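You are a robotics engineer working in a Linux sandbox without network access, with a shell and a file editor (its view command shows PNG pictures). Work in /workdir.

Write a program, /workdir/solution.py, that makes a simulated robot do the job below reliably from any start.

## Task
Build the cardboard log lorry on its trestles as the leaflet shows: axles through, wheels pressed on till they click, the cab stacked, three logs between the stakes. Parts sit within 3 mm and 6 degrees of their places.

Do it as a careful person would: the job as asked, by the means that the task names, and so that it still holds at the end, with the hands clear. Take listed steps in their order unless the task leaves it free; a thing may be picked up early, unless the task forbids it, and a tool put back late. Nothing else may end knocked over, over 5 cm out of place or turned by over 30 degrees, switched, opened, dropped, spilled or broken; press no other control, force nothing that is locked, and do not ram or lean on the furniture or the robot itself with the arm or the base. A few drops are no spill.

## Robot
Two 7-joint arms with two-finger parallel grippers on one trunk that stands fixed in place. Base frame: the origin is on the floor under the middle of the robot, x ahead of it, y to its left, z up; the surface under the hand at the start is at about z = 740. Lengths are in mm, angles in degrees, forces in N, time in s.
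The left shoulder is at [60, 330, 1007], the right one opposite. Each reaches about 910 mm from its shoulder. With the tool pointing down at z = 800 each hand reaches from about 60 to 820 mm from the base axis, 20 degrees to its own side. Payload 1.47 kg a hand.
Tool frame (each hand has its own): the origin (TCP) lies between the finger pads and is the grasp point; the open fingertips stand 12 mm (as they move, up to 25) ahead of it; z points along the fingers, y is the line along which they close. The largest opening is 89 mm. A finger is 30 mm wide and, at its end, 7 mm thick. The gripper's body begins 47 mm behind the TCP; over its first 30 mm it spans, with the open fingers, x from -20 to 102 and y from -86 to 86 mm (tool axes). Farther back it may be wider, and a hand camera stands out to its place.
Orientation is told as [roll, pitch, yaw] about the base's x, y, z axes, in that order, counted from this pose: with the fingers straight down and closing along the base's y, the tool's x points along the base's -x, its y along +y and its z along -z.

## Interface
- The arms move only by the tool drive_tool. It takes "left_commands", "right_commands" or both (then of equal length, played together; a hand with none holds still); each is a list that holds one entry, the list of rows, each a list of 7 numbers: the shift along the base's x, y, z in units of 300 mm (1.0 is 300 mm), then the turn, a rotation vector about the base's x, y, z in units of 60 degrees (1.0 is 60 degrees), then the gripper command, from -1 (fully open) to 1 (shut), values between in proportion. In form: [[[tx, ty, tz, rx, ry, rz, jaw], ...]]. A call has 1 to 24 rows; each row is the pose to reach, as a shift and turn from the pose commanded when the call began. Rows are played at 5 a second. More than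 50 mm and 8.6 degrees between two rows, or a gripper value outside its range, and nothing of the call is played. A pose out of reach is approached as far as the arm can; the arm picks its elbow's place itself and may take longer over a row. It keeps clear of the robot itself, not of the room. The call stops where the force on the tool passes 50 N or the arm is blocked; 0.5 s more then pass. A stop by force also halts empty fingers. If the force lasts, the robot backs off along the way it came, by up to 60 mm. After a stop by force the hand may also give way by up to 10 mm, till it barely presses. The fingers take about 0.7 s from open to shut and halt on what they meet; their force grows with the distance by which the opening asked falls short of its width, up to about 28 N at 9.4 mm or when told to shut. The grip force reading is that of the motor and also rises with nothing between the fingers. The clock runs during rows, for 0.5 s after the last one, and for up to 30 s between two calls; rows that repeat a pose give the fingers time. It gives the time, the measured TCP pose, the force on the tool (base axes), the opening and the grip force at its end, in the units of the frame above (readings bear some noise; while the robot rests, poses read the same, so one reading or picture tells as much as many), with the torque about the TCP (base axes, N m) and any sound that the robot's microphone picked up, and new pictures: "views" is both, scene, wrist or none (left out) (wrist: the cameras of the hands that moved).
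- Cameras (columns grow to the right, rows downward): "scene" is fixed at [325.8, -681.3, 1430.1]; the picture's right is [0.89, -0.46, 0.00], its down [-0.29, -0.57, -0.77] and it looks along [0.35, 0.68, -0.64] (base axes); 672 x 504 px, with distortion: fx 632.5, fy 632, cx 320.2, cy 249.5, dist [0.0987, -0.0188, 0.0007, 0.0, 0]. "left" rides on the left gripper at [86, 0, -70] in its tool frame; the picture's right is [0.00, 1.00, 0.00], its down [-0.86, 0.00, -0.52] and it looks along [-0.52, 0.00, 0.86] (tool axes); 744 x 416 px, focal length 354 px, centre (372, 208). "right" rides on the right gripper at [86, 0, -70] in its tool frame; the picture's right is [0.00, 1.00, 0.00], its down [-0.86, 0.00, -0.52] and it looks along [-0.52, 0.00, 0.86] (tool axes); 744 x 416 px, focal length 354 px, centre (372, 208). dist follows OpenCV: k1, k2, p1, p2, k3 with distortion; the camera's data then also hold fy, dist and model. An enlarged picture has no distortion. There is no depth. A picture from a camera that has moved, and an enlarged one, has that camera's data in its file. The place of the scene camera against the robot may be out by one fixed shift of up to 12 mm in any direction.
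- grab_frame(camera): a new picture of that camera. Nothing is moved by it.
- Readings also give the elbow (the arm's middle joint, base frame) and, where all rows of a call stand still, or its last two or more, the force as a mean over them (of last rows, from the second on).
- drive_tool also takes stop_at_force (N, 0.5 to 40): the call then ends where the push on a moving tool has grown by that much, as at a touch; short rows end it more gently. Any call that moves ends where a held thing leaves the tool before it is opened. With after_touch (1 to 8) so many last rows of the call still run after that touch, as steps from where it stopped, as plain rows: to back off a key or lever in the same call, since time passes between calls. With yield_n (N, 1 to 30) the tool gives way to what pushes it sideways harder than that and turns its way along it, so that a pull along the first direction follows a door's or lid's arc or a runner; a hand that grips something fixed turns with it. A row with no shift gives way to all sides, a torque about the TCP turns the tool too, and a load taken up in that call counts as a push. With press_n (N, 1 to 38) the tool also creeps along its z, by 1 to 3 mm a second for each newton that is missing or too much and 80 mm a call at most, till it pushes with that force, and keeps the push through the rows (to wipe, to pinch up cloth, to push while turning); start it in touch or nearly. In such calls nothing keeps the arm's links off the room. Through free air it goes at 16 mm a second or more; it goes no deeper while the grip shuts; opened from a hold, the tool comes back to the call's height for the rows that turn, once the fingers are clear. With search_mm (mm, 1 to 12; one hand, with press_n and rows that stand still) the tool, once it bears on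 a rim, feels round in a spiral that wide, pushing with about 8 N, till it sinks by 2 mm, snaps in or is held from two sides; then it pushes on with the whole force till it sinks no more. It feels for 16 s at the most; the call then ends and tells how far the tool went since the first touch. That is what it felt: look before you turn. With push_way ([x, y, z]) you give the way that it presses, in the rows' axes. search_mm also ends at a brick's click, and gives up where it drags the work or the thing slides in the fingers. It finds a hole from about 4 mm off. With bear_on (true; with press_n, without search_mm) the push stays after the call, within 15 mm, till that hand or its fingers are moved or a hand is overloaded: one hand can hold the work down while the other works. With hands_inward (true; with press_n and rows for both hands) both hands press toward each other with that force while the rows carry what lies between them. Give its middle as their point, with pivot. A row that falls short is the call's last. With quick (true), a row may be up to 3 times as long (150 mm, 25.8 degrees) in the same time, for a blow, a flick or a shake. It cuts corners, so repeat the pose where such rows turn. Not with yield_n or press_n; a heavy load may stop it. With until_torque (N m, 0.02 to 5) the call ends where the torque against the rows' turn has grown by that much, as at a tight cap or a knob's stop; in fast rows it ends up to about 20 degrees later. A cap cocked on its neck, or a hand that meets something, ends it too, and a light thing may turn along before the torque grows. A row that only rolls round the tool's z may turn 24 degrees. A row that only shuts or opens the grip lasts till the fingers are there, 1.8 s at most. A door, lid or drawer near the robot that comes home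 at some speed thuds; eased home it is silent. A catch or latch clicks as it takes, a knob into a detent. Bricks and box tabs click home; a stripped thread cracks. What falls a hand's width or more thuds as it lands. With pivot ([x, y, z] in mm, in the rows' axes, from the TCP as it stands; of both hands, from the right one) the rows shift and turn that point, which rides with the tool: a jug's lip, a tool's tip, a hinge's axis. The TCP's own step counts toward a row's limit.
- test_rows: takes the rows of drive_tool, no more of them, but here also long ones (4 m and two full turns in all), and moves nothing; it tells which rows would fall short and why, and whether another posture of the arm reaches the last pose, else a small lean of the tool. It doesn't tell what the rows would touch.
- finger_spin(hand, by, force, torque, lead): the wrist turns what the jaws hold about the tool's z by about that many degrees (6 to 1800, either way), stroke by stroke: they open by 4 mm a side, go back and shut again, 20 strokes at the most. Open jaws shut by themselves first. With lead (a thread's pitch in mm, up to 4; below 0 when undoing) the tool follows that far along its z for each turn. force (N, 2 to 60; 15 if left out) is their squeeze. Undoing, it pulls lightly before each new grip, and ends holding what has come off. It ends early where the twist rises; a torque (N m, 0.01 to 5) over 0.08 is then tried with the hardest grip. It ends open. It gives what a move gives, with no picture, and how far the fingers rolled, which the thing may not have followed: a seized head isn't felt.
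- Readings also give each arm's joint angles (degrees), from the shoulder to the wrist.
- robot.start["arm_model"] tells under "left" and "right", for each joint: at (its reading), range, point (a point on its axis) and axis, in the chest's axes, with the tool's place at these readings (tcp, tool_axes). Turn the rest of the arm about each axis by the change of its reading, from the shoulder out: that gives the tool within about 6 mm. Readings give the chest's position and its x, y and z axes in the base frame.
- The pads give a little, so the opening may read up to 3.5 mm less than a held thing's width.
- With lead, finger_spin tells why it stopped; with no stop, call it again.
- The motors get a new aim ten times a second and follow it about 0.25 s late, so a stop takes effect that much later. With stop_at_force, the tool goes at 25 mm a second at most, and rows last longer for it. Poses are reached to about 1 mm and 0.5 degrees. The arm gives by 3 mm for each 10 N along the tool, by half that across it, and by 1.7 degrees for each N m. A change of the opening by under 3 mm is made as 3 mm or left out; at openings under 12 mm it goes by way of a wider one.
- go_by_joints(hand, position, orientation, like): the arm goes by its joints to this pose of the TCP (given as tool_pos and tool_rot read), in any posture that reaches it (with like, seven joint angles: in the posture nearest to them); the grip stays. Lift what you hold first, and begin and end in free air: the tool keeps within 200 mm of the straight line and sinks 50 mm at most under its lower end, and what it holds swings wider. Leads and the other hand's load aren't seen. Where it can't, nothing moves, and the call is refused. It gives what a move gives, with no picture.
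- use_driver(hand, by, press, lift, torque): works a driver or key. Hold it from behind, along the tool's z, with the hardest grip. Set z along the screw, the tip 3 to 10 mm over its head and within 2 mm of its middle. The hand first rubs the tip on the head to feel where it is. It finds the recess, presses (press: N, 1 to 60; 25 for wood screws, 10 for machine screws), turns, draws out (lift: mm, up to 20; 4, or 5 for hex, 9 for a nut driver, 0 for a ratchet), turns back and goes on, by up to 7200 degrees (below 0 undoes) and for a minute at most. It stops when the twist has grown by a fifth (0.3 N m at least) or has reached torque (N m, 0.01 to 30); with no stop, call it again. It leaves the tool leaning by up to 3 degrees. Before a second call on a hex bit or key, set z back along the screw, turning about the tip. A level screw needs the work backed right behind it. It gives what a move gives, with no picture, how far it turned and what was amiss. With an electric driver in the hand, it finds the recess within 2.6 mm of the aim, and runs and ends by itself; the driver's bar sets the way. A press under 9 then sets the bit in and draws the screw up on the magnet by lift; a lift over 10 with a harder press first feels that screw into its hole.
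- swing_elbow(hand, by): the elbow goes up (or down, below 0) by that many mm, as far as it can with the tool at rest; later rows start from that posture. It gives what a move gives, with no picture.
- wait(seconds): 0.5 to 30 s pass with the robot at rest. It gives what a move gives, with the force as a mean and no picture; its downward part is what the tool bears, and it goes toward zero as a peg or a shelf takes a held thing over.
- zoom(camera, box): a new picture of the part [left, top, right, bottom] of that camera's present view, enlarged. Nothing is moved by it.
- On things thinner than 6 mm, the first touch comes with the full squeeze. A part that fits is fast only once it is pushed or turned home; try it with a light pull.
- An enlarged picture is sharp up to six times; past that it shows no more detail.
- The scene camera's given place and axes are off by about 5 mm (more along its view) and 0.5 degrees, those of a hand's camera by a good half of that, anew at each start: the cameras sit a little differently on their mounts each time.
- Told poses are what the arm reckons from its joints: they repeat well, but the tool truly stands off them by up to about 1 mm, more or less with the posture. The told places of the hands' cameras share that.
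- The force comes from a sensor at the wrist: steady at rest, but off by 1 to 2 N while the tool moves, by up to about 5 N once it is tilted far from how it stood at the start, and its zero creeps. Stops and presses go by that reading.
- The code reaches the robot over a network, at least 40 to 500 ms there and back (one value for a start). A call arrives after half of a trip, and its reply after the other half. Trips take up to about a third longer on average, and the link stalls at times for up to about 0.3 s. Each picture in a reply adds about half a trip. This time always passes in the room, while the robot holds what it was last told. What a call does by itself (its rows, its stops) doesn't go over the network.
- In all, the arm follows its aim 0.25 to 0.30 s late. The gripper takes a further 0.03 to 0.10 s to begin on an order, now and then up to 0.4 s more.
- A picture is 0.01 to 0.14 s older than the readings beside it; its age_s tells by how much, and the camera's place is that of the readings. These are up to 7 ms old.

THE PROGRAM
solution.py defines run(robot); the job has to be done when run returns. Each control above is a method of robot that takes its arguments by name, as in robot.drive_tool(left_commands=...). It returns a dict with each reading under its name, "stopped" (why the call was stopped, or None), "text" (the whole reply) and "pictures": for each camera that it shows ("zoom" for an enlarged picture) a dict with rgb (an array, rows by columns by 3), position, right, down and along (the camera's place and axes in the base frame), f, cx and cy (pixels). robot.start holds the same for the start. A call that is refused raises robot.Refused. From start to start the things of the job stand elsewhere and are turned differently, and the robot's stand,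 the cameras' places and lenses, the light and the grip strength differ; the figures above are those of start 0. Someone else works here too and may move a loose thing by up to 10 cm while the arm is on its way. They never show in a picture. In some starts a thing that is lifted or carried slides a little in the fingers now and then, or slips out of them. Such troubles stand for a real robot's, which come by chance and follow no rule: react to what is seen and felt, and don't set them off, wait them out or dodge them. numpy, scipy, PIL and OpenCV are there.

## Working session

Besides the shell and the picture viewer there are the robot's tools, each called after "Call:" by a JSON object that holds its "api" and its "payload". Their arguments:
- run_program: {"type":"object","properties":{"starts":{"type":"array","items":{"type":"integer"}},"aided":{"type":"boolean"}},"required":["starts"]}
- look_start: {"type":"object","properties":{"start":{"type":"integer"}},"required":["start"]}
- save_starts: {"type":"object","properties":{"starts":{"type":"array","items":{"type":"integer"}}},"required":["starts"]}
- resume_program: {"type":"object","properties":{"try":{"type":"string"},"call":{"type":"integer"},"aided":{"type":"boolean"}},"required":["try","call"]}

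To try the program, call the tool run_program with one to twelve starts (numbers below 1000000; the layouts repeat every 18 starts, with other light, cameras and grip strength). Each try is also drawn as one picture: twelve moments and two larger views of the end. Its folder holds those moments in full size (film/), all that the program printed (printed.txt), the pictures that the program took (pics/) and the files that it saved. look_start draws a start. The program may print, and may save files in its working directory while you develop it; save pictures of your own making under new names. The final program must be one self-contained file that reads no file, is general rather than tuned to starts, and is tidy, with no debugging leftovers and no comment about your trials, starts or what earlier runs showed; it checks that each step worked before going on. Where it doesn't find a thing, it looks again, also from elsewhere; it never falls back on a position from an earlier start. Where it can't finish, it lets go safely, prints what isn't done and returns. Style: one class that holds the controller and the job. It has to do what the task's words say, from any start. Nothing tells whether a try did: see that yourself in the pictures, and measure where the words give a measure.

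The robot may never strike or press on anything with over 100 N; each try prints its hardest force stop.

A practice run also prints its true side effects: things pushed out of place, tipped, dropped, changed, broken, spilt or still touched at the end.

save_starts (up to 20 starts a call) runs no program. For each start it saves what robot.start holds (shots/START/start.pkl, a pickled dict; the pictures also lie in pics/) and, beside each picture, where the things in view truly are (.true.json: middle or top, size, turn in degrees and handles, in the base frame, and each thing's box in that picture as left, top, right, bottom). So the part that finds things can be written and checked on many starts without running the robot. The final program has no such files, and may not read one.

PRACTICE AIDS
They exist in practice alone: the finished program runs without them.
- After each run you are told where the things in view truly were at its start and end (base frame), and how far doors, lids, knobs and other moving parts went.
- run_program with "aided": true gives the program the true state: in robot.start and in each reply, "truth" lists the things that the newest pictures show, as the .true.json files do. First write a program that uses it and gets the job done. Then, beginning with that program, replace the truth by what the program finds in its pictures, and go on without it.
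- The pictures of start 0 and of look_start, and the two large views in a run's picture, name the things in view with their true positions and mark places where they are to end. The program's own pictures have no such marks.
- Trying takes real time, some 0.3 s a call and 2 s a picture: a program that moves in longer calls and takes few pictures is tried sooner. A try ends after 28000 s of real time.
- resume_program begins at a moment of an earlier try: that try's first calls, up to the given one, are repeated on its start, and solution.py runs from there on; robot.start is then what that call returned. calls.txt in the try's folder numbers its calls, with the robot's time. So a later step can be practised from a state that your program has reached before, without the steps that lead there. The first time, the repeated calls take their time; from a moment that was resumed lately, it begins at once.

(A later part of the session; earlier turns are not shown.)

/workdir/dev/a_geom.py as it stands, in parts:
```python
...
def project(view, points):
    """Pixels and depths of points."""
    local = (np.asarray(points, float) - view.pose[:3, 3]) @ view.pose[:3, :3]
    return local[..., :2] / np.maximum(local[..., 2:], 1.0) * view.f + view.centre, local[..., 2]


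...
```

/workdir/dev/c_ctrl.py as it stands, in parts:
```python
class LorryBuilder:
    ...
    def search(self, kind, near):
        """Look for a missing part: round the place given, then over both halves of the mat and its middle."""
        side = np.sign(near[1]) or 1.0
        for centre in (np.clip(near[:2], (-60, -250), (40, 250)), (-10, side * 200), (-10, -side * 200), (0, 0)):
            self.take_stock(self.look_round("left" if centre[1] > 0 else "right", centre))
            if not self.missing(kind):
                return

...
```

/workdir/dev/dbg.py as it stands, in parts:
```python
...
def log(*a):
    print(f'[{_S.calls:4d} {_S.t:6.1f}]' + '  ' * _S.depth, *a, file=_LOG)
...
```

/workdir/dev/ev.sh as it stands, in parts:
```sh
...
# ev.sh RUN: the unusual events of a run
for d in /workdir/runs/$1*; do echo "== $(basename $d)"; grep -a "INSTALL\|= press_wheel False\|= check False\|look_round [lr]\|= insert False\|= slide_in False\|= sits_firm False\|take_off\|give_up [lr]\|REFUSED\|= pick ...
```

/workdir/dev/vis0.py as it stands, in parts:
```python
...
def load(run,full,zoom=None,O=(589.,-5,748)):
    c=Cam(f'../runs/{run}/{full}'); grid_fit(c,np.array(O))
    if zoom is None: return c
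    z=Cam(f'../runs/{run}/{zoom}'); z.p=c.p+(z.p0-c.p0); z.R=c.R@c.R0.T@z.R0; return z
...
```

Call:
{"api": "run_program", "payload": {"starts": [3,7,9,10], "aided": true}}

```text
start 3: the program ran to its end; ended at 1986 s after 1033 calls; force stops 0; side effects: none; picture: runs/024_start3/film.png
truly, at the start (base frame, mm): wheel axle middle [509.0, 147.0, 770.0], turned -93.0 degrees; wheel axle middle [584.0, 147.0, 770.0], turned -93.0 degrees; bonnet middle [552.0, -144.0, 759.0], turned 59.0 degrees; window block middle [610.0, -270.0, 758.0], turned 113.0 degrees; cab roof middle [419.0, -325.0, 760.0], turned -90.0 degrees; stake middle [437.0, -180.0, 773.0], turned -90.0 degrees; stake middle [437.0, -224.0, 773.0], turned -90.0 degrees; stake middle [393.0, -180.0, 773.0], turned -90.0 degrees; stake middle [393.0, -224.0, 773.0], turned -90.0 degrees; log middle [417.0, 245.0, 761.0], turned -90.0 degrees; log middle [417.0, 180.0, 761.0], turned -90.0 degrees; log middle [417.0, 115.0, 761.0], turned -90.0 degrees; wheel middle [509.0, -214.0, 770.0], turned 158.0 degrees; wheel middle [584.0, -214.0, 770.0], turned 158.0 degrees; lorry chassis middle [514.0, -55.0, 803.0], turned -90.0 degrees; lorry board middle [489.0, -55.0, 763.0], turned -90.0 degrees
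truly, at the end (base frame, mm): wheel axle middle [452.0, -55.0, 771.0], turned -179.0 degrees; wheel axle middle [587.0, -17.0, 769.0], turned -93.0 degrees; bonnet middle [515.0, -231.0, 784.0], turned -34.0 degrees; window block middle [462.0, -55.0, 803.0], turned 91.0 degrees; cab roof middle [427.0, -205.0, 782.0], turned -91.0 degrees; stake middle [439.0, -180.0, 773.0], turned -90.0 degrees; stake middle [439.0, -224.0, 773.0], turned -90.0 degrees; stake middle [517.0, -29.0, 807.0], turned -40.0 degrees; stake middle [479.0, -184.0, 751.0], turned -98.0 degrees; log middle [552.0, -42.0, 802.0], turned -89.0 degrees; log middle [552.0, -56.0, 817.0], turned 91.0 degrees; log middle [551.0, -69.0, 803.0], turned -90.0 degrees; wheel middle [509.0, -236.0, 762.0], turned 83.0 degrees; lorry chassis middle [514.0, -55.0, 803.0], turned -89.0 degrees; lorry board middle [489.0, -55.0, 763.0], turned -90.0 degrees
Not done: rear axle, rear wheel, bonnet, window, roof, stake 2, stake 3, stake 4

start 7: the program ran to its end; ended at 2033 s after 951 calls; force stops 0; side effects: none; picture: runs/024_start7/film.png
truly, at the start (base frame, mm): wheel axle middle [559.0, 247.0, 770.0], turned -93.0 degrees; wheel axle middle [634.0, 247.0, 770.0], turned -93.0 degrees; bonnet middle [596.0, -179.0, 759.0], turned 159.0 degrees; window block middle [639.0, -62.0, 758.0], turned -169.0 degrees; cab roof middle [469.0, -225.0, 760.0], turned -90.0 degrees; stake middle [487.0, -80.0, 773.0], turned -90.0 degrees; stake middle [487.0, -124.0, 773.0], turned -90.0 degrees; stake middle [443.0, -80.0, 773.0], turned -90.0 degrees; stake middle [443.0, -124.0, 773.0], turned -90.0 degrees; log middle [467.0, 345.0, 761.0], turned -90.0 degrees;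 log middle [467.0, 280.0, 761.0], turned -90.0 degrees; log middle [467.0, 215.0, 761.0], turned -90.0 degrees; wheel middle [559.0, -114.0, 770.0], turned 145.0 degrees; wheel middle [634.0, -114.0, 770.0], turned 145.0 degrees; lorry chassis middle [564.0, 45.0, 803.0], turned -90.0 degrees; lorry board middle [539.0, 45.0, 763.0], turned -90.0 degrees
truly, at the end (base frame, mm): wheel axle middle [501.0, 45.0, 771.0], turned -180.0 degrees; wheel axle middle [635.0, 264.0, 800.0], turned -102.0 degrees; bonnet middle [499.0, 45.0, 804.0], turned -90.0 degrees; window block middle [512.0, 45.0, 825.0], turned -90.0 degrees; cab roof middle [511.0, 46.0, 839.0], turned -90.0 degrees; stake middle [509.0, -69.0, 759.0], turned 0.0 degrees; stake middle [567.0, 22.0, 807.0], turned -135.0 degrees; stake middle [567.0, 69.0, 807.0], turned -80.0 degrees; stake middle [635.0, 69.0, 807.0], turned -29.0 degrees; log middle [602.0, 54.0, 803.0], turned -90.0 degrees; log middle [602.0, 35.0, 803.0], turned -90.0 degrees; log middle [602.0, 45.0, 820.0], turned -89.0 degrees; wheel middle [556.0, -135.0, 762.0], turned 99.0 degrees; wheel middle [502.0, 6.0, 771.0], turned -180.0 degrees; lorry chassis middle [564.0, 45.0, 803.0], turned -90.0 degrees; lorry board middle [539.0, 45.0, 763.0], turned -90.0 degrees
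Not done: rear axle, rear wheel, stake 4

start 9: the program ran to its end; ended at 2251 s after 1141 calls; force stops 0; side effects: none; picture: runs/024_start9/film.png
truly, at the start (base frame, mm): wheel axle middle [609.0, 197.0, 770.0], turned -91.0 degrees; wheel axle middle [684.0, 197.0, 770.0], turned -91.0 degrees; bonnet middle [680.0, -94.0, 759.0], turned 154.0 degrees; window block middle [460.0, -33.0, 758.0], turned 83.0 degrees; cab roof middle [519.0, -275.0, 760.0], turned -90.0 degrees; stake middle [537.0, -130.0, 773.0], turned -90.0 degrees; stake middle [537.0, -174.0, 773.0], turned -90.0 degrees; stake middle [493.0, -130.0, 773.0], turned -90.0 degrees; stake middle [493.0, -174.0, 773.0], turned -90.0 degrees; log middle [517.0, 295.0, 761.0], turned -90.0 degrees; log middle [517.0, 230.0, 761.0], turned -90.0 degrees; log middle [517.0, 165.0, 761.0], turned -90.0 degrees; wheel middle [609.0, -164.0, 770.0], turned 78.0 degrees; wheel middle [684.0, -164.0, 770.0], turned 78.0 degrees; lorry chassis middle [614.0, -5.0, 803.0], turned -90.0 degrees; lorry board middle [589.0, -5.0, 763.0], turned -90.0 degrees
truly, at the end (base frame, mm): wheel axle middle [552.0, -7.0, 771.0], turned -179.0 degrees; wheel axle middle [676.0, -4.0, 771.0], turned 1.0 degrees; bonnet middle [550.0, -6.0, 804.0], turned -89.0 degrees; window block middle [562.0, -6.0, 825.0], turned 91.0 degrees; cab roof middle [562.0, -6.0, 839.0], turned -89.0 degrees; stake middle [563.0, -133.0, 758.0], turned -84.0 degrees; stake middle [619.0, -29.0, 807.0], turned -35.0 degrees; stake middle [618.0, 19.0, 807.0], turned -80.0 degrees; stake middle [686.0, 20.0, 807.0], turned -77.0 degrees; log middle [652.0, 5.0, 803.0], turned -89.0 degrees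; log middle [653.0, -15.0, 803.0], turned -89.0 degrees; log middle [532.0, 56.0, 758.0], turned -95.0 degrees; wheel middle [677.0, -44.0, 771.0], turned -179.0 degrees; lorry chassis middle [614.0, -5.0, 803.0], turned -89.0 degrees; lorry board middle [589.0, -5.0, 763.0], turned -90.0 degrees
Not done: stake 4, log 3

start 10: the program ran to its end; ended at 2233 s after 1180 calls; force stops 0; side effects: none; picture: runs/024_start10/film.png
truly, at the start (base frame, mm): wheel axle middle [609.0, 247.0, 770.0], turned -92.0 degrees; wheel axle middle [684.0, 247.0, 770.0], turned -92.0 degrees; bonnet middle [664.0, -180.0, 759.0], turned -144.0 degrees; window block middle [583.0, -183.0, 758.0], turned -99.0 degrees; cab roof middle [519.0, -225.0, 760.0], turned -90.0 degrees; stake middle [537.0, -80.0, 773.0], turned -90.0 degrees; stake middle [537.0, -124.0, 773.0], turned -90.0 degrees; stake middle [493.0, -80.0, 773.0], turned -90.0 degrees; stake middle [493.0, -124.0, 773.0], turned -90.0 degrees; log middle [517.0, 345.0, 761.0], turned -90.0 degrees; log middle [517.0, 280.0, 761.0], turned -90.0 degrees; log middle [517.0, 215.0, 761.0], turned -90.0 degrees; wheel middle [609.0, -114.0, 770.0], turned 122.0 degrees; wheel middle [684.0, -114.0, 770.0], turned 122.0 degrees; lorry chassis middle [614.0, 45.0, 803.0], turned -90.0 degrees; lorry board middle [589.0, 45.0, 763.0], turned -90.0 degrees
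truly, at the end (base frame, mm): wheel axle middle [647.0, 189.0, 770.0], turned 174.0 degrees; bonnet middle [547.0, 46.0, 802.0], turned -91.0 degrees; window block middle [557.0, 46.0, 824.0], turned -92.0 degrees; cab roof middle [556.0, 46.0, 838.0], turned -92.0 degrees; stake middle [591.0, -27.0, 751.0], turned -109.0 degrees; stake middle [681.0, 67.0, 818.0], turned -95.0 degrees; stake middle [614.0, 69.0, 811.0], turned -81.0 degrees; stake middle [606.0, 44.0, 799.0], turned 177.0 degrees; log middle [517.0, 345.0, 761.0], turned -90.0 degrees; log middle [515.0, 279.0, 761.0], turned -90.0 degrees; log middle [552.0, 168.0, 758.0], turned -90.0 degrees; wheel middle [611.0, -114.0, 770.0], turned 180.0 degrees; wheel middle [552.0, 7.0, 770.0], turned 180.0 degrees; lorry chassis middle [611.0, 45.0, 807.0], turned -91.0 degrees; lorry board middle [589.0, 45.0, 763.0], turned -90.0 degrees
Not done: rear axle, rear wheel, stake 3, stake 4, log 1, log 2, log 3
```

```bash
cd /workdir/dev; for s in 3 7; do echo == $s; grep -a "INSTALL\|DROP\|TRUE\|FAILED\|find [a-z]* \|Traceback\|set_aside [bw]\|= pick False\|= insert False\|give_up [lr]" ../runs/024_start$s/log.txt | sed 's/^\[ *\([0-9]*\) *[0-9.]*\]/\1/; s/ cpu [0-9.]*//; s/  */ /g' | cut -c1-150 | head -130; done
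```

```text
== 3
20 find chassis 19.8s [([24.9, 0.0, -0.0], 0.0, 0.0)]
20 find bonnet 3.8s [([53.1, -82.8, -0.3], 149.4, 0.6)]
20 find roof 5.5s [([-70.0, -269.9, 7.9], 0.0, 0.8)]
20 find window 1.6s [([121.0, -215.0, -0.4], 22.5, 0.4)]
20 find log 2.9s [([-72.0, 170.0, 12.9], 90.0, 0.1), ([-72.0, 235.0, 13.1], 90.0, 0.1), ([-72.1, 300.0, 13.0], 90.0, 0.1)]
20 find axle 9.9s [([20.1, 241.3, 21.4], 0.0, 0.4), ([95.1, 241.3, 21.5], 0.0, 0.3)]
20 find wheel 3.1s [([20.0, -158.7, 21.6], -0.0, 0.2), ([95.0, -158.8, 21.8], -0.3, 0.1)]
20 find stake 2.6s [([-51.9, -169.1, 25.2], -0.0, 89.5), ([-96.0, -168.9, 25.2], 0.0, 90.1), ([-52.0, -125.0, 25.2], -0.0, 90.0), ([-95.9, -125.0, 25.
20 ==== INSTALL front axle
20 set_aside bonnet[ 53.1 -82.8 -0.3]
32 set_aside window[ 121. -215. -0.4]
53 DROP axle [ 32.83 189.26 84.46] 11 21
56 = insert False
56 give_up left front axle
67 TRUE ['axle'] [('axle', [86.0, 101.0, 13.0], -58.0, 104)]
67 find axle 5.5s [([122.1, 113.7, 23.0], -71.7, 13.5)]
96 ==== INSTALL rear axle
104 DROP axle [114.86 117.24 120.77] 9 24
107 = insert False
107 give_up left rear axle
118 TRUE ['axle'] [('axle', [99.0, 39.0, 22.0], -90.0, 90)]
118 find axle 5.7s [([137.4, 39.7, 22.3], -89.6, 0.2)]
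118 FAILED no axle was found that a hand can fit
118 ==== INSTALL front wheel
126 DROP wheel [ 19.89 -158.43 84.95] 4 15
129 = insert False
129 give_up right front wheel
142 TRUE ['wheel'] [('wheel', [20.0, -182.0, 14.0], 93.0, 167)]
142 find wheel 2.4s [([19.7, -182.5, 13.5], -0.1, 103.1)]
181 ==== INSTALL bonnet
190 DROP bonnet [ 28.94 -163.31 127.51] 17 35
193 = insert False
193 give_up right bonnet
219 TRUE ['bonnet'] [('bonnet', [26.0, -175.0, 36.0], -34.0, 14)]
219 find bonnet 6.6s []
219 find wheel 1.4s []
229 TRUE ['bonnet', 'wheel'] [('bonnet', [26.0, -175.0, 36.0], -34.0, 14), ('wheel', [20.0, -180.0, 14.0], 83.0, 166)]
229 find bonnet 7.8s []
229 find wheel 1.3s []
239 TRUE ['bonnet', 'wheel'] [('bonnet', [26.0, -176.0, 37.0], -34.0, 14), ('wheel', [20.0, -181.0, 15.0], 83.0, 166)]
239 find bonnet 0.5s []
239 find wheel 1.8s []
250 TRUE ['bonnet', 'wheel'] [('bonnet', [26.0, -175.0, 36.0], -34.0, 14), ('wheel', [20.0, -180.0, 14.0], 83.0, 166)]
250 find bonnet 7.5s []
250 find wheel 2.1s []
250 FAILED no bonnet was found that a hand can fit
250 ==== INSTALL window
258 DROP window [-90.12 -46.07 128.64] 13 25
261 = insert False
261 give_up right window
288 TRUE ['window', 'wheel'] [('window', [-142.0, -77.0, 10.0], 44.0, 180), ('wheel', [20.0, -180.0, 14.0], 83.0, 166)]
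288 find window 1.3s [([-142.0, -76.5, -0.4], 133.8, 0.2)]
288 find wheel 1.5s []
333 TRUE ['window', 'wheel'] [('window', [-27.0, -0.0, 55.0], 91.0, 180), ('wheel', [20.0, -180.0, 14.0], 83.0, 166)]
333 find window 3.7s [([-8.1, -9.9, 18.5], -90.7, 87.8)]
333 find wheel 1.6s []
333 FAILED no window was found that a hand can fit
333 ==== INSTALL roof
341 DROP roof [ -52.27 -152.92 127.52] 19 34
344 = insert False
344 give_up right roof
373 TRUE ['roof', 'wheel'] [('roof', [-52.0, -153.0, 54.0], -90.0, 0), ('wheel', [20.0, -181.0, 14.0], 83.0, 166)]
373 find roof 4.9s []
373 find window 7.8s []
373 find wheel 0.9s []
373 find stake 17.8s []
383 TRUE ['roof', 'window', 'wheel', 'stake'] [('window', [-27.0, -0.0, 55.0], 91.0, 180), ('roof', [-52.0, -152.0, 55.0], -90.0, 0), ('stake', [-52.0
383 find roof 3.8s []
383 find window 7.6s []
383 find wheel 1.6s []
383 find stake 19.9s [([155.6, 18.5, 27.8], -0.1, 88.4), ([152.8, 55.9, 1.1], 0.1, 2.5)]
394 TRUE ['roof', 'window', 'wheel'] [('window', [-28.0, -0.0, 55.0], 91.0, 180), ('roof', [-53.0, -152.0, 54.0], -90.0, 0), ('wheel', [19.0, -180.0, 
394 find roof 3.7s []
394 find window 7.7s []
394 find wheel 1.1s []
394 find stake 1.1s [([155.2, -16.1, 27.9], -0.1, 87.4)]
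405 TRUE ['roof', 'window', 'wheel'] [('window', [-27.0, -0.0, 55.0], 91.0, 180), ('roof', [-52.0, -152.0, 54.0], -90.0, 0), ('wheel', [20.0, -180.0, 
405 find roof 3.0s []
405 find window 7.9s []
405 find wheel 1.9s []
405 find stake 18.5s [([-96.0, -169.2, 25.2], -0.0, 89.5), ([-151.9, 236.7, 1.6], 178.7, 1.8)]
405 FAILED no roof was found that a hand can fit
405 ==== INSTALL stake 1
413 DROP stake [ -95.78 -124.99 86.33] 4 31
416 = insert False
416 give_up right stake 1
444 TRUE ['window', 'wheel', 'stake'] [('window', [-27.0, -0.0, 55.0], 91.0, 180), ('stake', [-50.0, -125.0, 25.0], -90.0, 6), ('stake', [-50.0, -169.
444 find window 3.8s [([-9.2, 9.8, 18.9], -88.4, 85.4)]
444 find axle 4.7s [([137.1, 35.7, 21.6], -92.9, 0.2)]
444 find wheel 1.4s []
444 find stake 1.4s [([-50.4, -168.9, 25.8], -0.0, 89.3), ([-48.6, -125.5, 25.3], -0.0, 88.3), ([-95.5, -124.8, 25.0], -0.0, 90.4)]
471 ==== INSTALL stake 2
477 = pick False
486 TRUE ['wheel', 'stake'] [('stake', [-50.0, -125.0, 25.0], -90.0, 6), ('wheel', [20.0, -181.0, 14.0], 83.0, 166)]
486 find window 10.1s []
486 find wheel 1.6s []
486 find stake 1.1s [([-50.4, -124.9, 25.2], -0.0, 89.4)]
492 = pick False
502 TRUE ['window', 'wheel', 'stake'] [('window', [-27.0, -0.0, 55.0], 91.0, 180), ('stake', [-96.0, -170.0, 25.0], -90.0, 0), ('wheel', [20.0, -181.0
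502 find window 11.0s []
502 find wheel 1.6s []
502 find stake 1.2s [([-96.1, -168.9, 25.1], 0.0, 90.0)]
510 DROP stake [ -53.99 -126.37 100.84] 10 30
513 = insert False
513 give_up right stake 2
538 TRUE ['window', 'wheel', 'stake'] [('window', [-27.0, -0.0, 55.0], 91.0, 180), ('stake', [-10.0, -129.0, 3.0], -98.0, 90), ('wheel', [20.0, -181.0
538 find window 3.8s [([-29.9, 8.1, 21.8], 92.8, 95.7)]
538 find wheel 1.9s []
538 find stake 22.9s [([-10.3, -129.2, 3.3], 81.8, 0.2)]
544 = pick False
554 TRUE ['wheel', 'stake'] [('stake', [-50.0, -125.0, 25.0], -90.0, 6), ('wheel', [20.0, -181.0, 14.0], 83.0, 166)]
554 find window 5.6s [([-5.8, 11.3, 20.0], -92.0, 92.1)]
554 find wheel 2.0s []
554 find stake 1.2s [([-50.3, -125.1, 25.3], -0.0, 89.5)]
560 = pick False
569 TRUE ['wheel', 'stake'] [('stake', [-50.0, -126.0, 25.0], -90.0, 6), ('wheel', [20.0, -182.0, 14.0], 83.0, 166)]
569 find wheel 1.7s []
569 find stake 1.1s [([-50.3, -125.2, 25.2], 0.0, 89.8)]
575 = pick False
584 TRUE ['wheel', 'stake'] [('stake', [-50.0, -126.0, 25.0], -90.0, 6), ('wheel', [20.0, -182.0, 14.0], 83.0, 166)]
584 find wheel 1.6s []
584 find stake 1.1s [([-50.3, -125.3, 25.3], -0.0, 89.6)]
590 = pick False
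599 TRUE ['wheel', 'stake'] [('stake', [-50.0, -125.0, 25.0], -90.0, 6), ('wheel', [20.0, -181.0, 14.0], 83.0, 166)]
599 find wheel 1.8s []
599 find stake 1.4s [([-50.3, -125.1, 25.3], -0.0, 89.9)]
605 = pick False
605 FAILED the stake 2 could not be fitted
605 ==== INSTALL stake 3
611 = pick False
== 7
22 find chassis 20.4s [([24.8, 0.0, -0.1], 0.0, 0.0)]
22 find bonnet 3.1s [([52.9, -235.0, -0.1], -110.8, 0.4)]
22 find roof 7.7s [([-69.9, -269.8, 8.2], -0.2, 1.4)]
22 find window 1.9s [([100.1, -107.2, -0.4], 100.7, 0.7)]
22 find log 2.6s [([-72.0, 170.0, 13.0], 89.9, 0.1), ([-71.9, 235.0, 13.1], 90.0, 0.2), ([-72.2, 300.0, 13.0], 89.9, 0.2)]
22 find axle 6.7s [([20.1, 241.3, 21.4], -0.0, 0.6), ([95.2, 241.4, 21.4], -0.0, 0.5)]
22 find wheel 1.9s [([20.0, -158.8, 21.7], -0.5, 0.1), ([95.0, -158.7, 21.8], -0.3, 0.2)]
22 find stake 2.5s [([-52.0, -169.0, 25.3], -0.0, 89.7), ([-96.1, -168.9, 25.2], 0.0, 90.4), ([-95.9, -125.0, 25.3], -0.0, 90.0), ([-52.0, -125.0, 25.
22 ==== INSTALL front axle
22 set_aside bonnet[ 52.9 -235. -0.1]
34 set_aside window[ 100.1 -107.2 -0.4]
54 TRUE ['window'] [('window', [-110.0, -59.0, 10.0], -180.0, 0)]
54 find window 1.6s [([-109.6, -59.2, -0.5], 90.5, 0.7)]
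62 DROP axle [ 94.59 241.08 83.65] 4 21
65 = insert False
65 give_up left front axle
78 TRUE ['axle'] [('axle', [96.0, 201.0, 23.0], 89.0, 90)]
78 find axle 2.6s [([94.9, 241.7, 21.6], -0.2, 0.4)]
116 ==== INSTALL rear axle
124 DROP axle [ 90.59 196.58 63.83] 7 14
127 = insert False
127 give_up left rear axle
138 TRUE ['axle'] [('axle', [97.0, 219.0, 52.0], -102.0, 11)]
138 find axle 3.0s [([95.9, 226.3, 13.0], -0.0, 83.0)]
138 FAILED no axle was found that a hand can fit
138 ==== INSTALL front wheel
146 DROP wheel [ 13.4 -149.01 85.01] 5 15
149 = insert False
149 give_up right front wheel
162 TRUE ['wheel'] [('wheel', [16.0, -180.0, 14.0], 99.0, 166)]
162 find wheel 1.3s [([17.3, -180.6, 13.8], -0.1, 104.0)]
203 ==== INSTALL bonnet
213 DROP bonnet [ 63.28 -262.15 83.65] 6 35
216 = insert False
216 give_up right bonnet
242 TRUE ['bonnet'] [('bonnet', [61.0, -251.0, 11.0], -180.0, 0)]
242 find bonnet 0.8s [([61.3, -262.4, -0.2], -89.7, 0.6)]
266 ==== INSTALL window
274 DROP window [-110.05 -59.37 117.03] 9 24
277 = insert False
277 give_up right window
305 TRUE ['window'] [('window', [-110.0, -61.0, 10.0], 178.0, 0)]
305 find window 1.5s [([-110.2, -60.7, -0.2], 87.9, 0.7)]
329 ==== INSTALL roof
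337 DROP roof [ -66.99 -246.72 127.76] 11 34
340 = insert False
340 give_up right roof
369 TRUE ['roof'] [('roof', [-67.0, -244.0, 11.0], -91.0, 14)]
369 find roof 2.9s [([-67.6, -245.7, 6.3], 178.5, 15.3)]
394 ==== INSTALL stake 1
402 DROP stake [ -52.37 -125.48 131.23] 8 29
405 = insert False
405 give_up right stake 1
432 TRUE ['stake'] [('stake', [-30.0, -114.0, 11.0], -2.0, 110)]
432 find stake 1.1s [([-54.4, -176.3, 27.9], 0.2, 83.1)]
459 ==== INSTALL stake 2
468 DROP stake [ -37.71 -109.67 100.56] 12 30
471 = insert False
471 give_up right stake 2
493 TRUE ['stake'] [('stake', [-30.0, -114.0, 10.0], -1.0, 110), ('stake', [-35.0, -108.0, 24.0], -40.0, 0)]
493 find axle 3.5s [([95.7, 227.0, 12.1], 0.0, 78.9)]
493 find stake 1.1s [([-35.2, -107.8, 25.7], -0.0, 89.5)]
520 ==== INSTALL stake 3
528 DROP stake [ -29.57 -126.5 101.28] 9 21
531 = insert False
531 give_up right stake 3
556 TRUE ['stake'] [('stake', [-30.0, -115.0, 11.0], 0.0, 110), ('stake', [-27.0, -126.0, 25.0], -145.0, 0)]
556 find log 0.4s []
556 find stake 1.3s [([-26.9, -125.1, 25.3], -0.0, 90.0), ([-37.7, -128.5, 25.9], -0.0, 91.2)]
581 ==== INSTALL stake 4
584 = pick False
594 TRUE ['log', 'stake'] [('stake', [-31.0, -114.0, 11.0], 0.0, 110), ('log', [-73.0, 235.0, 14.0], -90.0, 90)]
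594 find log 0.2s []
594 find stake 22.0s [([-185.6, 105.1, -1.9], 0.9, 0.1)]
597 = pick False
607 TRUE ['log', 'stake'] [('stake', [-30.0, -115.0, 11.0], 0.0, 110), ('log', [-71.0, 234.0, 13.0], -90.0, 90)]
607 find log 1.1s [([-71.9, 235.0, 13.2], 90.0, 0.1)]
607 find wheel 0.7s []
607 find stake 21.8s [([-154.1, 265.7, 2.4], 176.1, 2.1)]
610 = pick False
620 TRUE ['wheel', 'stake'] [('stake', [-30.0, -114.0, 11.0], 0.0, 110), ('wheel', [17.0, -180.0, 14.0], 99.0, 166)]
620 find wheel 0.9s []
620 find stake 21.1s [([-189.1, 53.1, -5.7], 1.7, 2.5)]
623 = pick False
632 TRUE ['wheel', 'stake'] [('stake', [-30.0, -115.0, 11.0], 0.0, 110), ('wheel', [17.0, -181.0, 14.0], 99.0, 166)]
632 find log 0.9s [([-71.9, 301.1, 11.7], 91.0, 1.3)]
632 find wheel 1.0s [([17.5, -180.7, 13.5], 0.0, 103.9)]
632 find stake 20.8s [([-83.3, -115.5, 3.7], 90.2, 6.2)]
635 = pick False
647 TRUE ['stake'] [('stake', [-30.0, -113.0, 12.0], 0.0, 110)]
647 find stake 23.1s [([-151.9, 149.9, 1.5], 177.3, 2.7)]
650 = pick False
660 TRUE ['stake'] [('stake', [-30.0, -114.0, 11.0], 0.0, 110)]
660 find stake 22.5s [([-36.9, -120.9, 9.0], 127.2, 2.3)]
666 = pick False
678 TRUE ['stake'] [('stake', [-30.0, -114.0, 11.0], 0.0, 110)]
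678 find stake 23.0s [([152.2, -302.1, 1.3], 0.2, 0.4)]
681 = pick False
681 FAILED the stake 4 could not be fitted
681 ==== INSTALL log 1
689 DROP log [-15.92 93.27 124.06] 16 29
692 = insert False
692 give_up left log 1
716 TRUE ['log'] [('log', [-12.0, 91.0, 10.0], -91.0, 90)]
716 find log 1.2s [([-11.9, 90.6, 10.2], 89.3, 0.1)]
726 TRUE ['log'] [('log', [-72.0, 235.0, 14.0], -90.0, 90)]
726 find log 0.2s []
736 TRUE ['log'] [('log', [-71.0, 235.0, 13.0], -90.0, 90)]
736 find log 0.9s [([-72.1, 235.0, 13.0], 90.0, 0.1)]
763 ==== INSTALL log 2
771 DROP log [-62.02 277.77 119.85] 10 36
774 = insert False
774 give_up left log 2
800 TRUE ['log'] [('log', [-61.0, 274.0, 10.0], -90.0, 90)]
800 find log 1.1s []
810 TRUE ['log'] [('log', [-60.0, 275.0, 10.0], -90.0, 90)]
810 find log 1.2s [([-60.9, 274.7, 10.0], 90.3, 0.2)]
836 ==== INSTALL log 3
845 DROP log [-12.74 90.29 49.61] 2 22
848 = insert False
848 give_up left log 3
873 TRUE ['log'] [('log', [-12.0, 89.0, 10.0], -90.0, 90)]
873 find log 1.7s [([-12.3, 88.8, 9.9], 89.6, 0.1)]
879 = pick False
890 TRUE ['log'] [('log', [-12.0, 89.0, 10.0], -90.0, 90)]
890 find log 1.0s [([-12.4, 88.8, 9.8], 89.5, 0.1)]
896 = pick False
905 TRUE ['log'] [('log', [-11.0, 89.0, 10.0], -90.0, 90)]
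905 find log 1.2s [([-12.5, 88.8, 9.9], 89.5, 0.1)]
911 = pick False
```

```bash
cd /workdir/dev && cat > dr.py <<'EOF'
import sys, re, glob
for d in sorted(glob.glob('/workdir/runs/%s*' % sys.argv[1])):
    print('==', d.split('/')[-1])
    blocks = re.split(r'==== INSTALL ', open(d + '/log.txt', errors='ignore').read())[1:]
    for b in blocks:
        name = b.split('\n')[0]; kind = [k for k in 'axle wheel bonnet window roof stake log'.split() if k in name][0]
        calls = re.findall(r'\[ *(\d+) +[\d.]+\]', b)
        after = b.split('DROP')[-1]
        tr = re.search(r"TRUE.*?\('%s', (\[.*?\]), (\S+), (\w+)\)" % kind, after)
        fl = re.search(r'FAILED (.*)', b)
        n = [b.count(k) for k in (' look_round l', ' look_round r', '= pick False', '= insert False', 'passed', 'blocked')]
        if 'DROP' not in b and not fl and sum(n) == 0: continue
        print(' ', name, (calls[0] + '-' + calls[-1]) if calls else '', 'at', (tr.group(1).replace('.0', '') + ' y' + tr.group(2) + ' t' + tr.group(3)) if tr else '?',
              'rounds %d pickF %d insF %d' % (n[0] + n[1], n[2], n[3]), 'HARD' * (n[4] + n[5] > 0), 'FAILED ' + fl.group(1)[:22] if fl else 'ok')
EOF
python dr.py 024
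```

```text
== 024_start10
  front axle 21-85 at [58, 144, 22] y174.0 t90 rounds 2 pickF 0 insF 1  ok
  rear axle 85-196 at [58, 144, 22] y174.0 t90 rounds 14 pickF 8 insF 0  FAILED the rear axle could no
  front wheel 196-259 at [22, -159, 22] y180.0 t90 rounds 2 pickF 0 insF 1  ok
  bonnet 259-330 at [94, -249, 11] y178.0 t0 rounds 6 pickF 0 insF 1  ok
  window 330-401 at [-6, -229, 10] y-96.0 t0 rounds 6 pickF 0 insF 1  ok
  roof 401-466 at [-62, -233, 10] y-87.0 t10 rounds 4 pickF 0 insF 1  ok
  stake 1 466-530 at [-27, -117, 11] y-50.0 t109 rounds 4 pickF 0 insF 1  ok
  stake 2 530-600 at [-29, -118, 11] y-49.0 t109 rounds 6 pickF 1 insF 1  ok
  stake 3 600-748 at [-37, -100, 25] y-85.0 t0 rounds 20 pickF 6 insF 1  FAILED the stake 3 could not 
  stake 4 748-830 at ? rounds 12 pickF 5 insF 1  FAILED the chassis no longer 
  log 1 830-854 at ? rounds 2 pickF 0 insF 1  FAILED the chassis no longer 
  log 2 854-1016 at [-73, 234, 13] y-90.0 t90 rounds 14 pickF 0 insF 8  FAILED the log 2 could not be
  log 3 1016-1180 at [-74, 234, 13] y-90.0 t90 rounds 14 pickF 0 insF 8  FAILED the log 3 could not be
== 024_start3
  front axle 20-96 at [86, 101, 13] y-58.0 t104 rounds 2 pickF 0 insF 1  ok
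  rear axle 96-118 at [99, 39, 22] y-90.0 t90 rounds 2 pickF 0 insF 1  FAILED no axle was found that
  front wheel 118-181 at [20, -182, 14] y93.0 t167 rounds 2 pickF 0 insF 1  ok
  bonnet 181-250 at [26, -175, 36] y-34.0 t14 rounds 10 pickF 0 insF 1  FAILED no bonnet was found th
  window 250-333 at [-142, -77, 10] y44.0 t180 rounds 8 pickF 0 insF 1  FAILED no window was found th
  roof 333-405 at [-52, -153, 54] y-90.0 t0 rounds 10 pickF 0 insF 1  FAILED no roof was found that
  stake 1 405-471 at [-50, -125, 25] y-90.0 t6 rounds 4 pickF 0 insF 1  ok
  stake 2 471-605 at [-10, -129, 3] y-98.0 t90 rounds 16 pickF 7 insF 1  FAILED the stake 2 could not 
  stake 3 605-716 at [-50, -125, 25] y-90.0 t6 rounds 14 pickF 8 insF 0  FAILED the stake 3 could not 
  stake 4 716-828 at [-50, -125, 25] y-90.0 t6 rounds 14 pickF 8 insF 0  FAILED the stake 4 could not 
  log 1 828-893 at [-37, 123, 10] y-90.0 t90 rounds 4 pickF 0 insF 1  ok
  log 2 893-956 at [-57, 195, 10] y90.0 t90 rounds 4 pickF 0 insF 1  ok
  log 3 956-1033 at [-18, 131, 10] y91.0 t90 rounds 6 pickF 0 insF 1  ok
== 024_start7
  front axle 22-116 at [96, 201, 23] y89.0 t90 rounds 6 pickF 0 insF 1  ok
  rear axle 116-138 at [97, 219, 52] y-102.0 t11 rounds 2 pickF 0 insF 1  FAILED no axle was found that
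  front wheel 138-203 at [16, -180, 14] y99.0 t166 rounds 2 pickF 0 insF 1  ok
  bonnet 203-266 at [61, -251, 11] y-180.0 t0 rounds 4 pickF 0 insF 1  ok
  window 266-329 at [-110, -61, 10] y178.0 t0 rounds 4 pickF 0 insF 1  ok
  roof 329-394 at [-67, -244, 11] y-91.0 t14 rounds 4 pickF 0 insF 1  ok
  stake 1 394-459 at [-30, -114, 11] y-2.0 t110 rounds 4 pickF 0 insF 1  ok
  stake 2 459-520 at [-30, -114, 10] y-1.0 t110 rounds 4 pickF 0 insF 1  ok
  stake 3 520-581 at [-30, -115, 11] y0.0 t110 rounds 4 pickF 0 insF 1  ok
  stake 4 581-681 at [-31, -114, 11] y0.0 t110 rounds 14 pickF 8 insF 0  FAILED the stake 4 could not 
  log 1 681-763 at [-12, 91, 10] y-91.0 t90 rounds 8 pickF 0 insF 1  ok
  log 2 763-836 at [-61, 274, 10] y-90.0 t90 rounds 6 pickF 0 insF 1  ok
  log 3 836-951 at [-12, 89, 10] y-90.0 t90 rounds 10 pickF 3 insF 1  ok
== 024_start9
  front axle 20-83 at [60, 173, 14] y23.0 t104 rounds 2 pickF 0 insF 1  ok
  rear axle 83-134 at [47, 171, 15] y9.0 t104 rounds 2 pickF 0 insF 1  ok
  front wheel 134-196 at [20, -135, 15] y-89.0 t13 rounds 2 pickF 0 insF 1  ok
  rear wheel 196-312 at [94, -104, 9] y-59.0 t0 rounds 4 pickF 1 insF 1  ok
  bonnet 312-384 at [122, -280, 12] y179.0 t0 rounds 6 pickF 0 insF 1  ok
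  window 384-450 at [-128, -27, 10] y79.0 t0 rounds 4 pickF 0 insF 1  ok
  roof 450-535 at [-72, -270, 13] y-92.0 t0 rounds 8 pickF 0 insF 1  ok
  stake 1 535-596 at [-27, -127, 10] y-84.0 t109 rounds 4 pickF 0 insF 1  ok
  stake 2 596-653 at [-27, -128, 10] y-84.0 t109 rounds 4 pickF 0 insF 1  ok
  stake 3 653-784 at [-27, -129, 10] y-84.0 t109 rounds 14 pickF 5 insF 1  ok
  stake 4 784-882 at [-27, -129, 10] y-84.0 t109 rounds 18 pickF 8 insF 0  FAILED the stake 4 could not 
  log 1 882-943 at [-50, 145, 11] y-90.0 t90 rounds 4 pickF 0 insF 1  ok
  log 2 943-1011 at [-67, 289, 20] y-88.0 t90 rounds 6 pickF 0 insF 1  ok
  log 3 1011-1141 at [-57, 62, 11] y-95.0 t90 rounds 16 pickF 7 insF 1  FAILED the log 3 could not be
```

```bash
cd /workdir/dev && cat > sv.py <<'EOF'
import sys, pickle, cv2, numpy as np
exec(open('a_geom.py').read())
def crop(v, p, mm=70, size=300):
    u, z = project(v, np.array(p, float)); h = mm * v.f / z
    M = np.array([[size / 2 / h, 0, size / 2 - u[0] * size / 2 / h], [0, size / 2 / h, size / 2 - u[1] * size / 2 / h]])
    return cv2.warpAffine(v.rgb, M, (size, size), flags=cv2.INTER_CUBIC)
rows = []
for a in sys.argv[1:]:
    run, n, kind = a.split(':')
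    vs, miss, new, *_ = pickle.load(open(f'../runs/{run}/stock{int(n):02d}.pkl', 'rb'))
    p = [t for t in new if t[0] == kind][0][1]
    print(a, p.round(), len(vs))
    ims = [crop(v, p) for v in vs][:4]
    rows.append(np.hstack(ims + [0 * ims[0]] * (4 - len(ims))))
cv2.imwrite('m.jpg', np.vstack(rows)[..., ::-1])
EOF
cat > sl.py <<'EOF'
import sys, pickle, glob
for f in sorted(glob.glob('../runs/%s*/stock*.pkl' % sys.argv[1])):
    vs, miss, new, *_ = pickle.load(open(f, 'rb'))
    print(f[8:-4].replace('/stock', ':'), [(k, [int(x) for x in p.round()], ti) for k, p, y, ti in new])
EOF
python sl.py 024 | awk '{k=$0; sub(/^[^ ]* /,"",k); if (k!=last) print; last=k}' | cut -c1-120 | head -90
```

```text
024_start10:01 [('axle', [58, 144, 22], 90)]
024_start10:03 [('axle', [58, 144, 23], 90)]
024_start10:04 [('axle', [58, 144, 22], 90)]
024_start10:08 [('axle', [58, 144, 23], 90)]
024_start10:09 [('wheel', [22, -159, 22], 90)]
024_start10:10 [('bonnet', [94, -249, 11], 0)]
024_start10:11 [('bonnet', [93, -249, 11], 0)]
024_start10:12 [('window', [-6, -229, 10], 0)]
024_start10:14 [('roof', [-62, -233, 10], 10)]
024_start10:15 [('stake', [-27, -117, 11], 109)]
024_start10:16 [('stake', [-28, -118, 11], 109)]
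024_start10:17 [('stake', [-29, -118, 11], 109), ('stake', [8, -92, 25], 0)]
024_start10:18 [('stake', [-37, -100, 25], 0)]
024_start10:19 [('stake', [21, -1, 48], 90)]
024_start10:20 [('stake', [20, -1, 48], 90)]
024_start10:22 [('stake', [-28, -119, 11], 109), ('stake', [20, -2, 48], 90)]
024_start10:23 [('stake', [-29, -118, 11], 109), ('stake', [19, -1, 48], 90)]
024_start10:24 [('stake', [19, -1, 49], 90)]
024_start10:25 [('stake', [20, -1, 48], 90)]
024_start10:26 [('stake', [-28, -118, 11], 109), ('stake', [92, 23, 70], 10), ('stake', [17, -1, 51], 92)]
024_start10:30 [('stake', [-29, -118, 11], 109), ('stake', [92, 23, 70], 10), ('stake', [17, -1, 51], 92)]
024_start10:31 [('log', [-73, 234, 13], 90), ('log', [-37, 123, 10], 90)]
024_start10:32 [('log', [-74, 234, 13], 90), ('log', [-37, 123, 10], 90)]
024_start3:01 [('axle', [86, 101, 13], 104)]
024_start3:02 [('axle', [99, 39, 22], 90)]
024_start3:03 [('wheel', [20, -182, 14], 167)]
024_start3:04 [('bonnet', [26, -175, 36], 14)]
024_start3:05 [('bonnet', [26, -175, 36], 14), ('wheel', [20, -180, 14], 166)]
024_start3:06 [('bonnet', [26, -176, 37], 14), ('wheel', [20, -181, 15], 166)]
024_start3:07 [('bonnet', [26, -175, 36], 14), ('wheel', [20, -180, 14], 166)]
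024_start3:08 [('window', [-142, -77, 10], 180), ('wheel', [20, -180, 14], 166)]
024_start3:09 [('window', [-27, 0, 55], 180), ('wheel', [20, -180, 14], 166)]
024_start3:10 [('roof', [-52, -153, 54], 0), ('wheel', [20, -181, 14], 166)]
024_start3:11 [('window', [-27, 0, 55], 180), ('roof', [-52, -152, 55], 0), ('stake', [-52, -125, 25], 0), ('stake', [-5
024_start3:12 [('window', [-28, 0, 55], 180), ('roof', [-53, -152, 54], 0), ('wheel', [19, -180, 14], 166)]
024_start3:13 [('window', [-27, 0, 55], 180), ('roof', [-52, -152, 54], 0), ('wheel', [20, -180, 14], 166)]
024_start3:14 [('window', [-27, 0, 55], 180), ('stake', [-50, -125, 25], 6), ('stake', [-50, -169, 25], 6), ('stake', [-
024_start3:15 [('stake', [-50, -125, 25], 6), ('wheel', [20, -181, 14], 166)]
024_start3:16 [('window', [-27, 0, 55], 180), ('stake', [-96, -170, 25], 0), ('wheel', [20, -181, 14], 166)]
024_start3:17 [('window', [-27, 0, 55], 180), ('stake', [-10, -129, 3], 90), ('wheel', [20, -181, 14], 166)]
024_start3:18 [('stake', [-50, -125, 25], 6), ('wheel', [20, -181, 14], 166)]
024_start3:19 [('stake', [-50, -126, 25], 6), ('wheel', [20, -182, 14], 166)]
024_start3:21 [('stake', [-50, -125, 25], 6), ('wheel', [20, -181, 14], 166)]
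024_start3:22 [('stake', [-50, -125, 25], 6), ('stake', [-50, -169, 25], 6), ('wheel', [20, -181, 14], 166)]
024_start3:27 [('stake', [-50, -125, 25], 6), ('stake', [-50, -169, 25], 5), ('wheel', [20, -181, 14], 166)]
024_start3:29 [('stake', [-50, -125, 25], 6), ('stake', [-50, -169, 25], 6), ('stake', [-10, -129, 3], 90), ('wheel', [2
024_start3:30 [('axle', [98, 38, 21], 90), ('stake', [-50, -126, 25], 6), ('stake', [-50, -170, 25], 5), ('stake', [-10,
024_start3:31 [('axle', [98, 38, 21], 90), ('stake', [-50, -125, 25], 6), ('stake', [-50, -169, 25], 5), ('stake', [-10,
024_start3:33 [('axle', [97, 38, 21], 90), ('stake', [-50, -125, 25], 6), ('stake', [-50, -169, 25], 5), ('stake', [-10,
024_start3:34 [('axle', [98, 38, 21], 90), ('stake', [-50, -125, 25], 6), ('stake', [-50, -169, 25], 5), ('stake', [-10,
024_start3:36 [('axle', [98, 38, 21], 90), ('log', [-37, 123, 10], 90), ('wheel', [20, -181, 14], 166)]
024_start3:37 [('log', [-57, 195, 10], 90), ('wheel', [20, -181, 14], 166)]
024_start3:38 [('log', [-18, 131, 10], 90), ('wheel', [20, -182, 14], 166)]
024_start7:01 [('window', [-110, -59, 10], 0)]
024_start7:02 [('axle', [96, 201, 23], 90)]
024_start7:03 [('axle', [97, 219, 52], 11)]
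024_start7:04 [('wheel', [16, -180, 14], 166)]
024_start7:05 [('bonnet', [61, -251, 11], 0)]
024_start7:06 [('window', [-110, -61, 10], 0)]
024_start7:07 [('roof', [-67, -244, 11], 14)]
024_start7:08 [('stake', [-30, -114, 11], 110)]
024_start7:09 [('stake', [-30, -114, 10], 110), ('stake', [-35, -108, 24], 0)]
024_start7:10 [('stake', [-30, -115, 11], 110), ('stake', [-27, -126, 25], 0)]
024_start7:11 [('stake', [-31, -114, 11], 110), ('log', [-73, 235, 14], 90)]
024_start7:12 [('stake', [-30, -115, 11], 110), ('log', [-71, 234, 13], 90)]
024_start7:13 [('stake', [-30, -114, 11], 110), ('wheel', [17, -180, 14], 166)]
024_start7:14 [('stake', [-30, -115, 11], 110), ('wheel', [17, -181, 14], 166)]
024_start7:15 [('stake', [-30, -113, 12], 110)]
024_start7:16 [('stake', [-30, -114, 11], 110)]
024_start7:18 [('log', [-12, 91, 10], 90)]
024_start7:19 [('log', [-72, 235, 14], 90)]
024_start7:20 [('log', [-71, 235, 13], 90)]
024_start7:21 [('log', [-61, 274, 10], 90)]
024_start7:22 [('log', [-60, 275, 10], 90)]
024_start7:23 [('log', [-12, 89, 10], 90)]
024_start7:25 [('log', [-11, 89, 10], 90)]
024_start9:01 [('axle', [60, 173, 14], 104)]
024_start9:02 [('axle', [47, 171, 15], 104)]
024_start9:03 [('wheel', [20, -135, 15], 13)]
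024_start9:04 [('wheel', [87, -122, 9], 0)]
024_start9:05 [('wheel', [94, -104, 9], 0)]
024_start9:06 [('bonnet', [122, -280, 12], 0)]
024_start9:07 [('bonnet', [121, -280, 11], 0)]
024_start9:08 [('window', [-128, -27, 10], 0)]
024_start9:09 [('roof', [-72, -270, 13], 0)]
024_start9:10 [('roof', [-70, -271, 14], 0)]
024_start9:11 [('roof', [-73, -271, 12], 0)]
024_start9:12 [('stake', [-27, -127, 10], 109)]
024_start9:13 [('stake', [-27, -128, 10], 109), ('stake', [23, -74, 25], 0)]
024_start9:15 [('stake', [-26, -128, 10], 109), ('stake', [24, -74, 25], 0)]
```

```bash
cd /workdir/dev && python sv.py 024_start7:8:stake 024_start10:1:axle 024_start3:18:stake 024_start10:19:stake 024_start7:3:axle
```

```text
024_start7:8:stake [ -30. -114.   11.] 4
024_start10:1:axle [ 58. 144.  22.] 4
024_start3:18:stake [ -50. -125.   25.] 4
024_start10:19:stake [21. -1. 48.] 2
024_start7:3:axle [ 97. 219.  52.] 4
```

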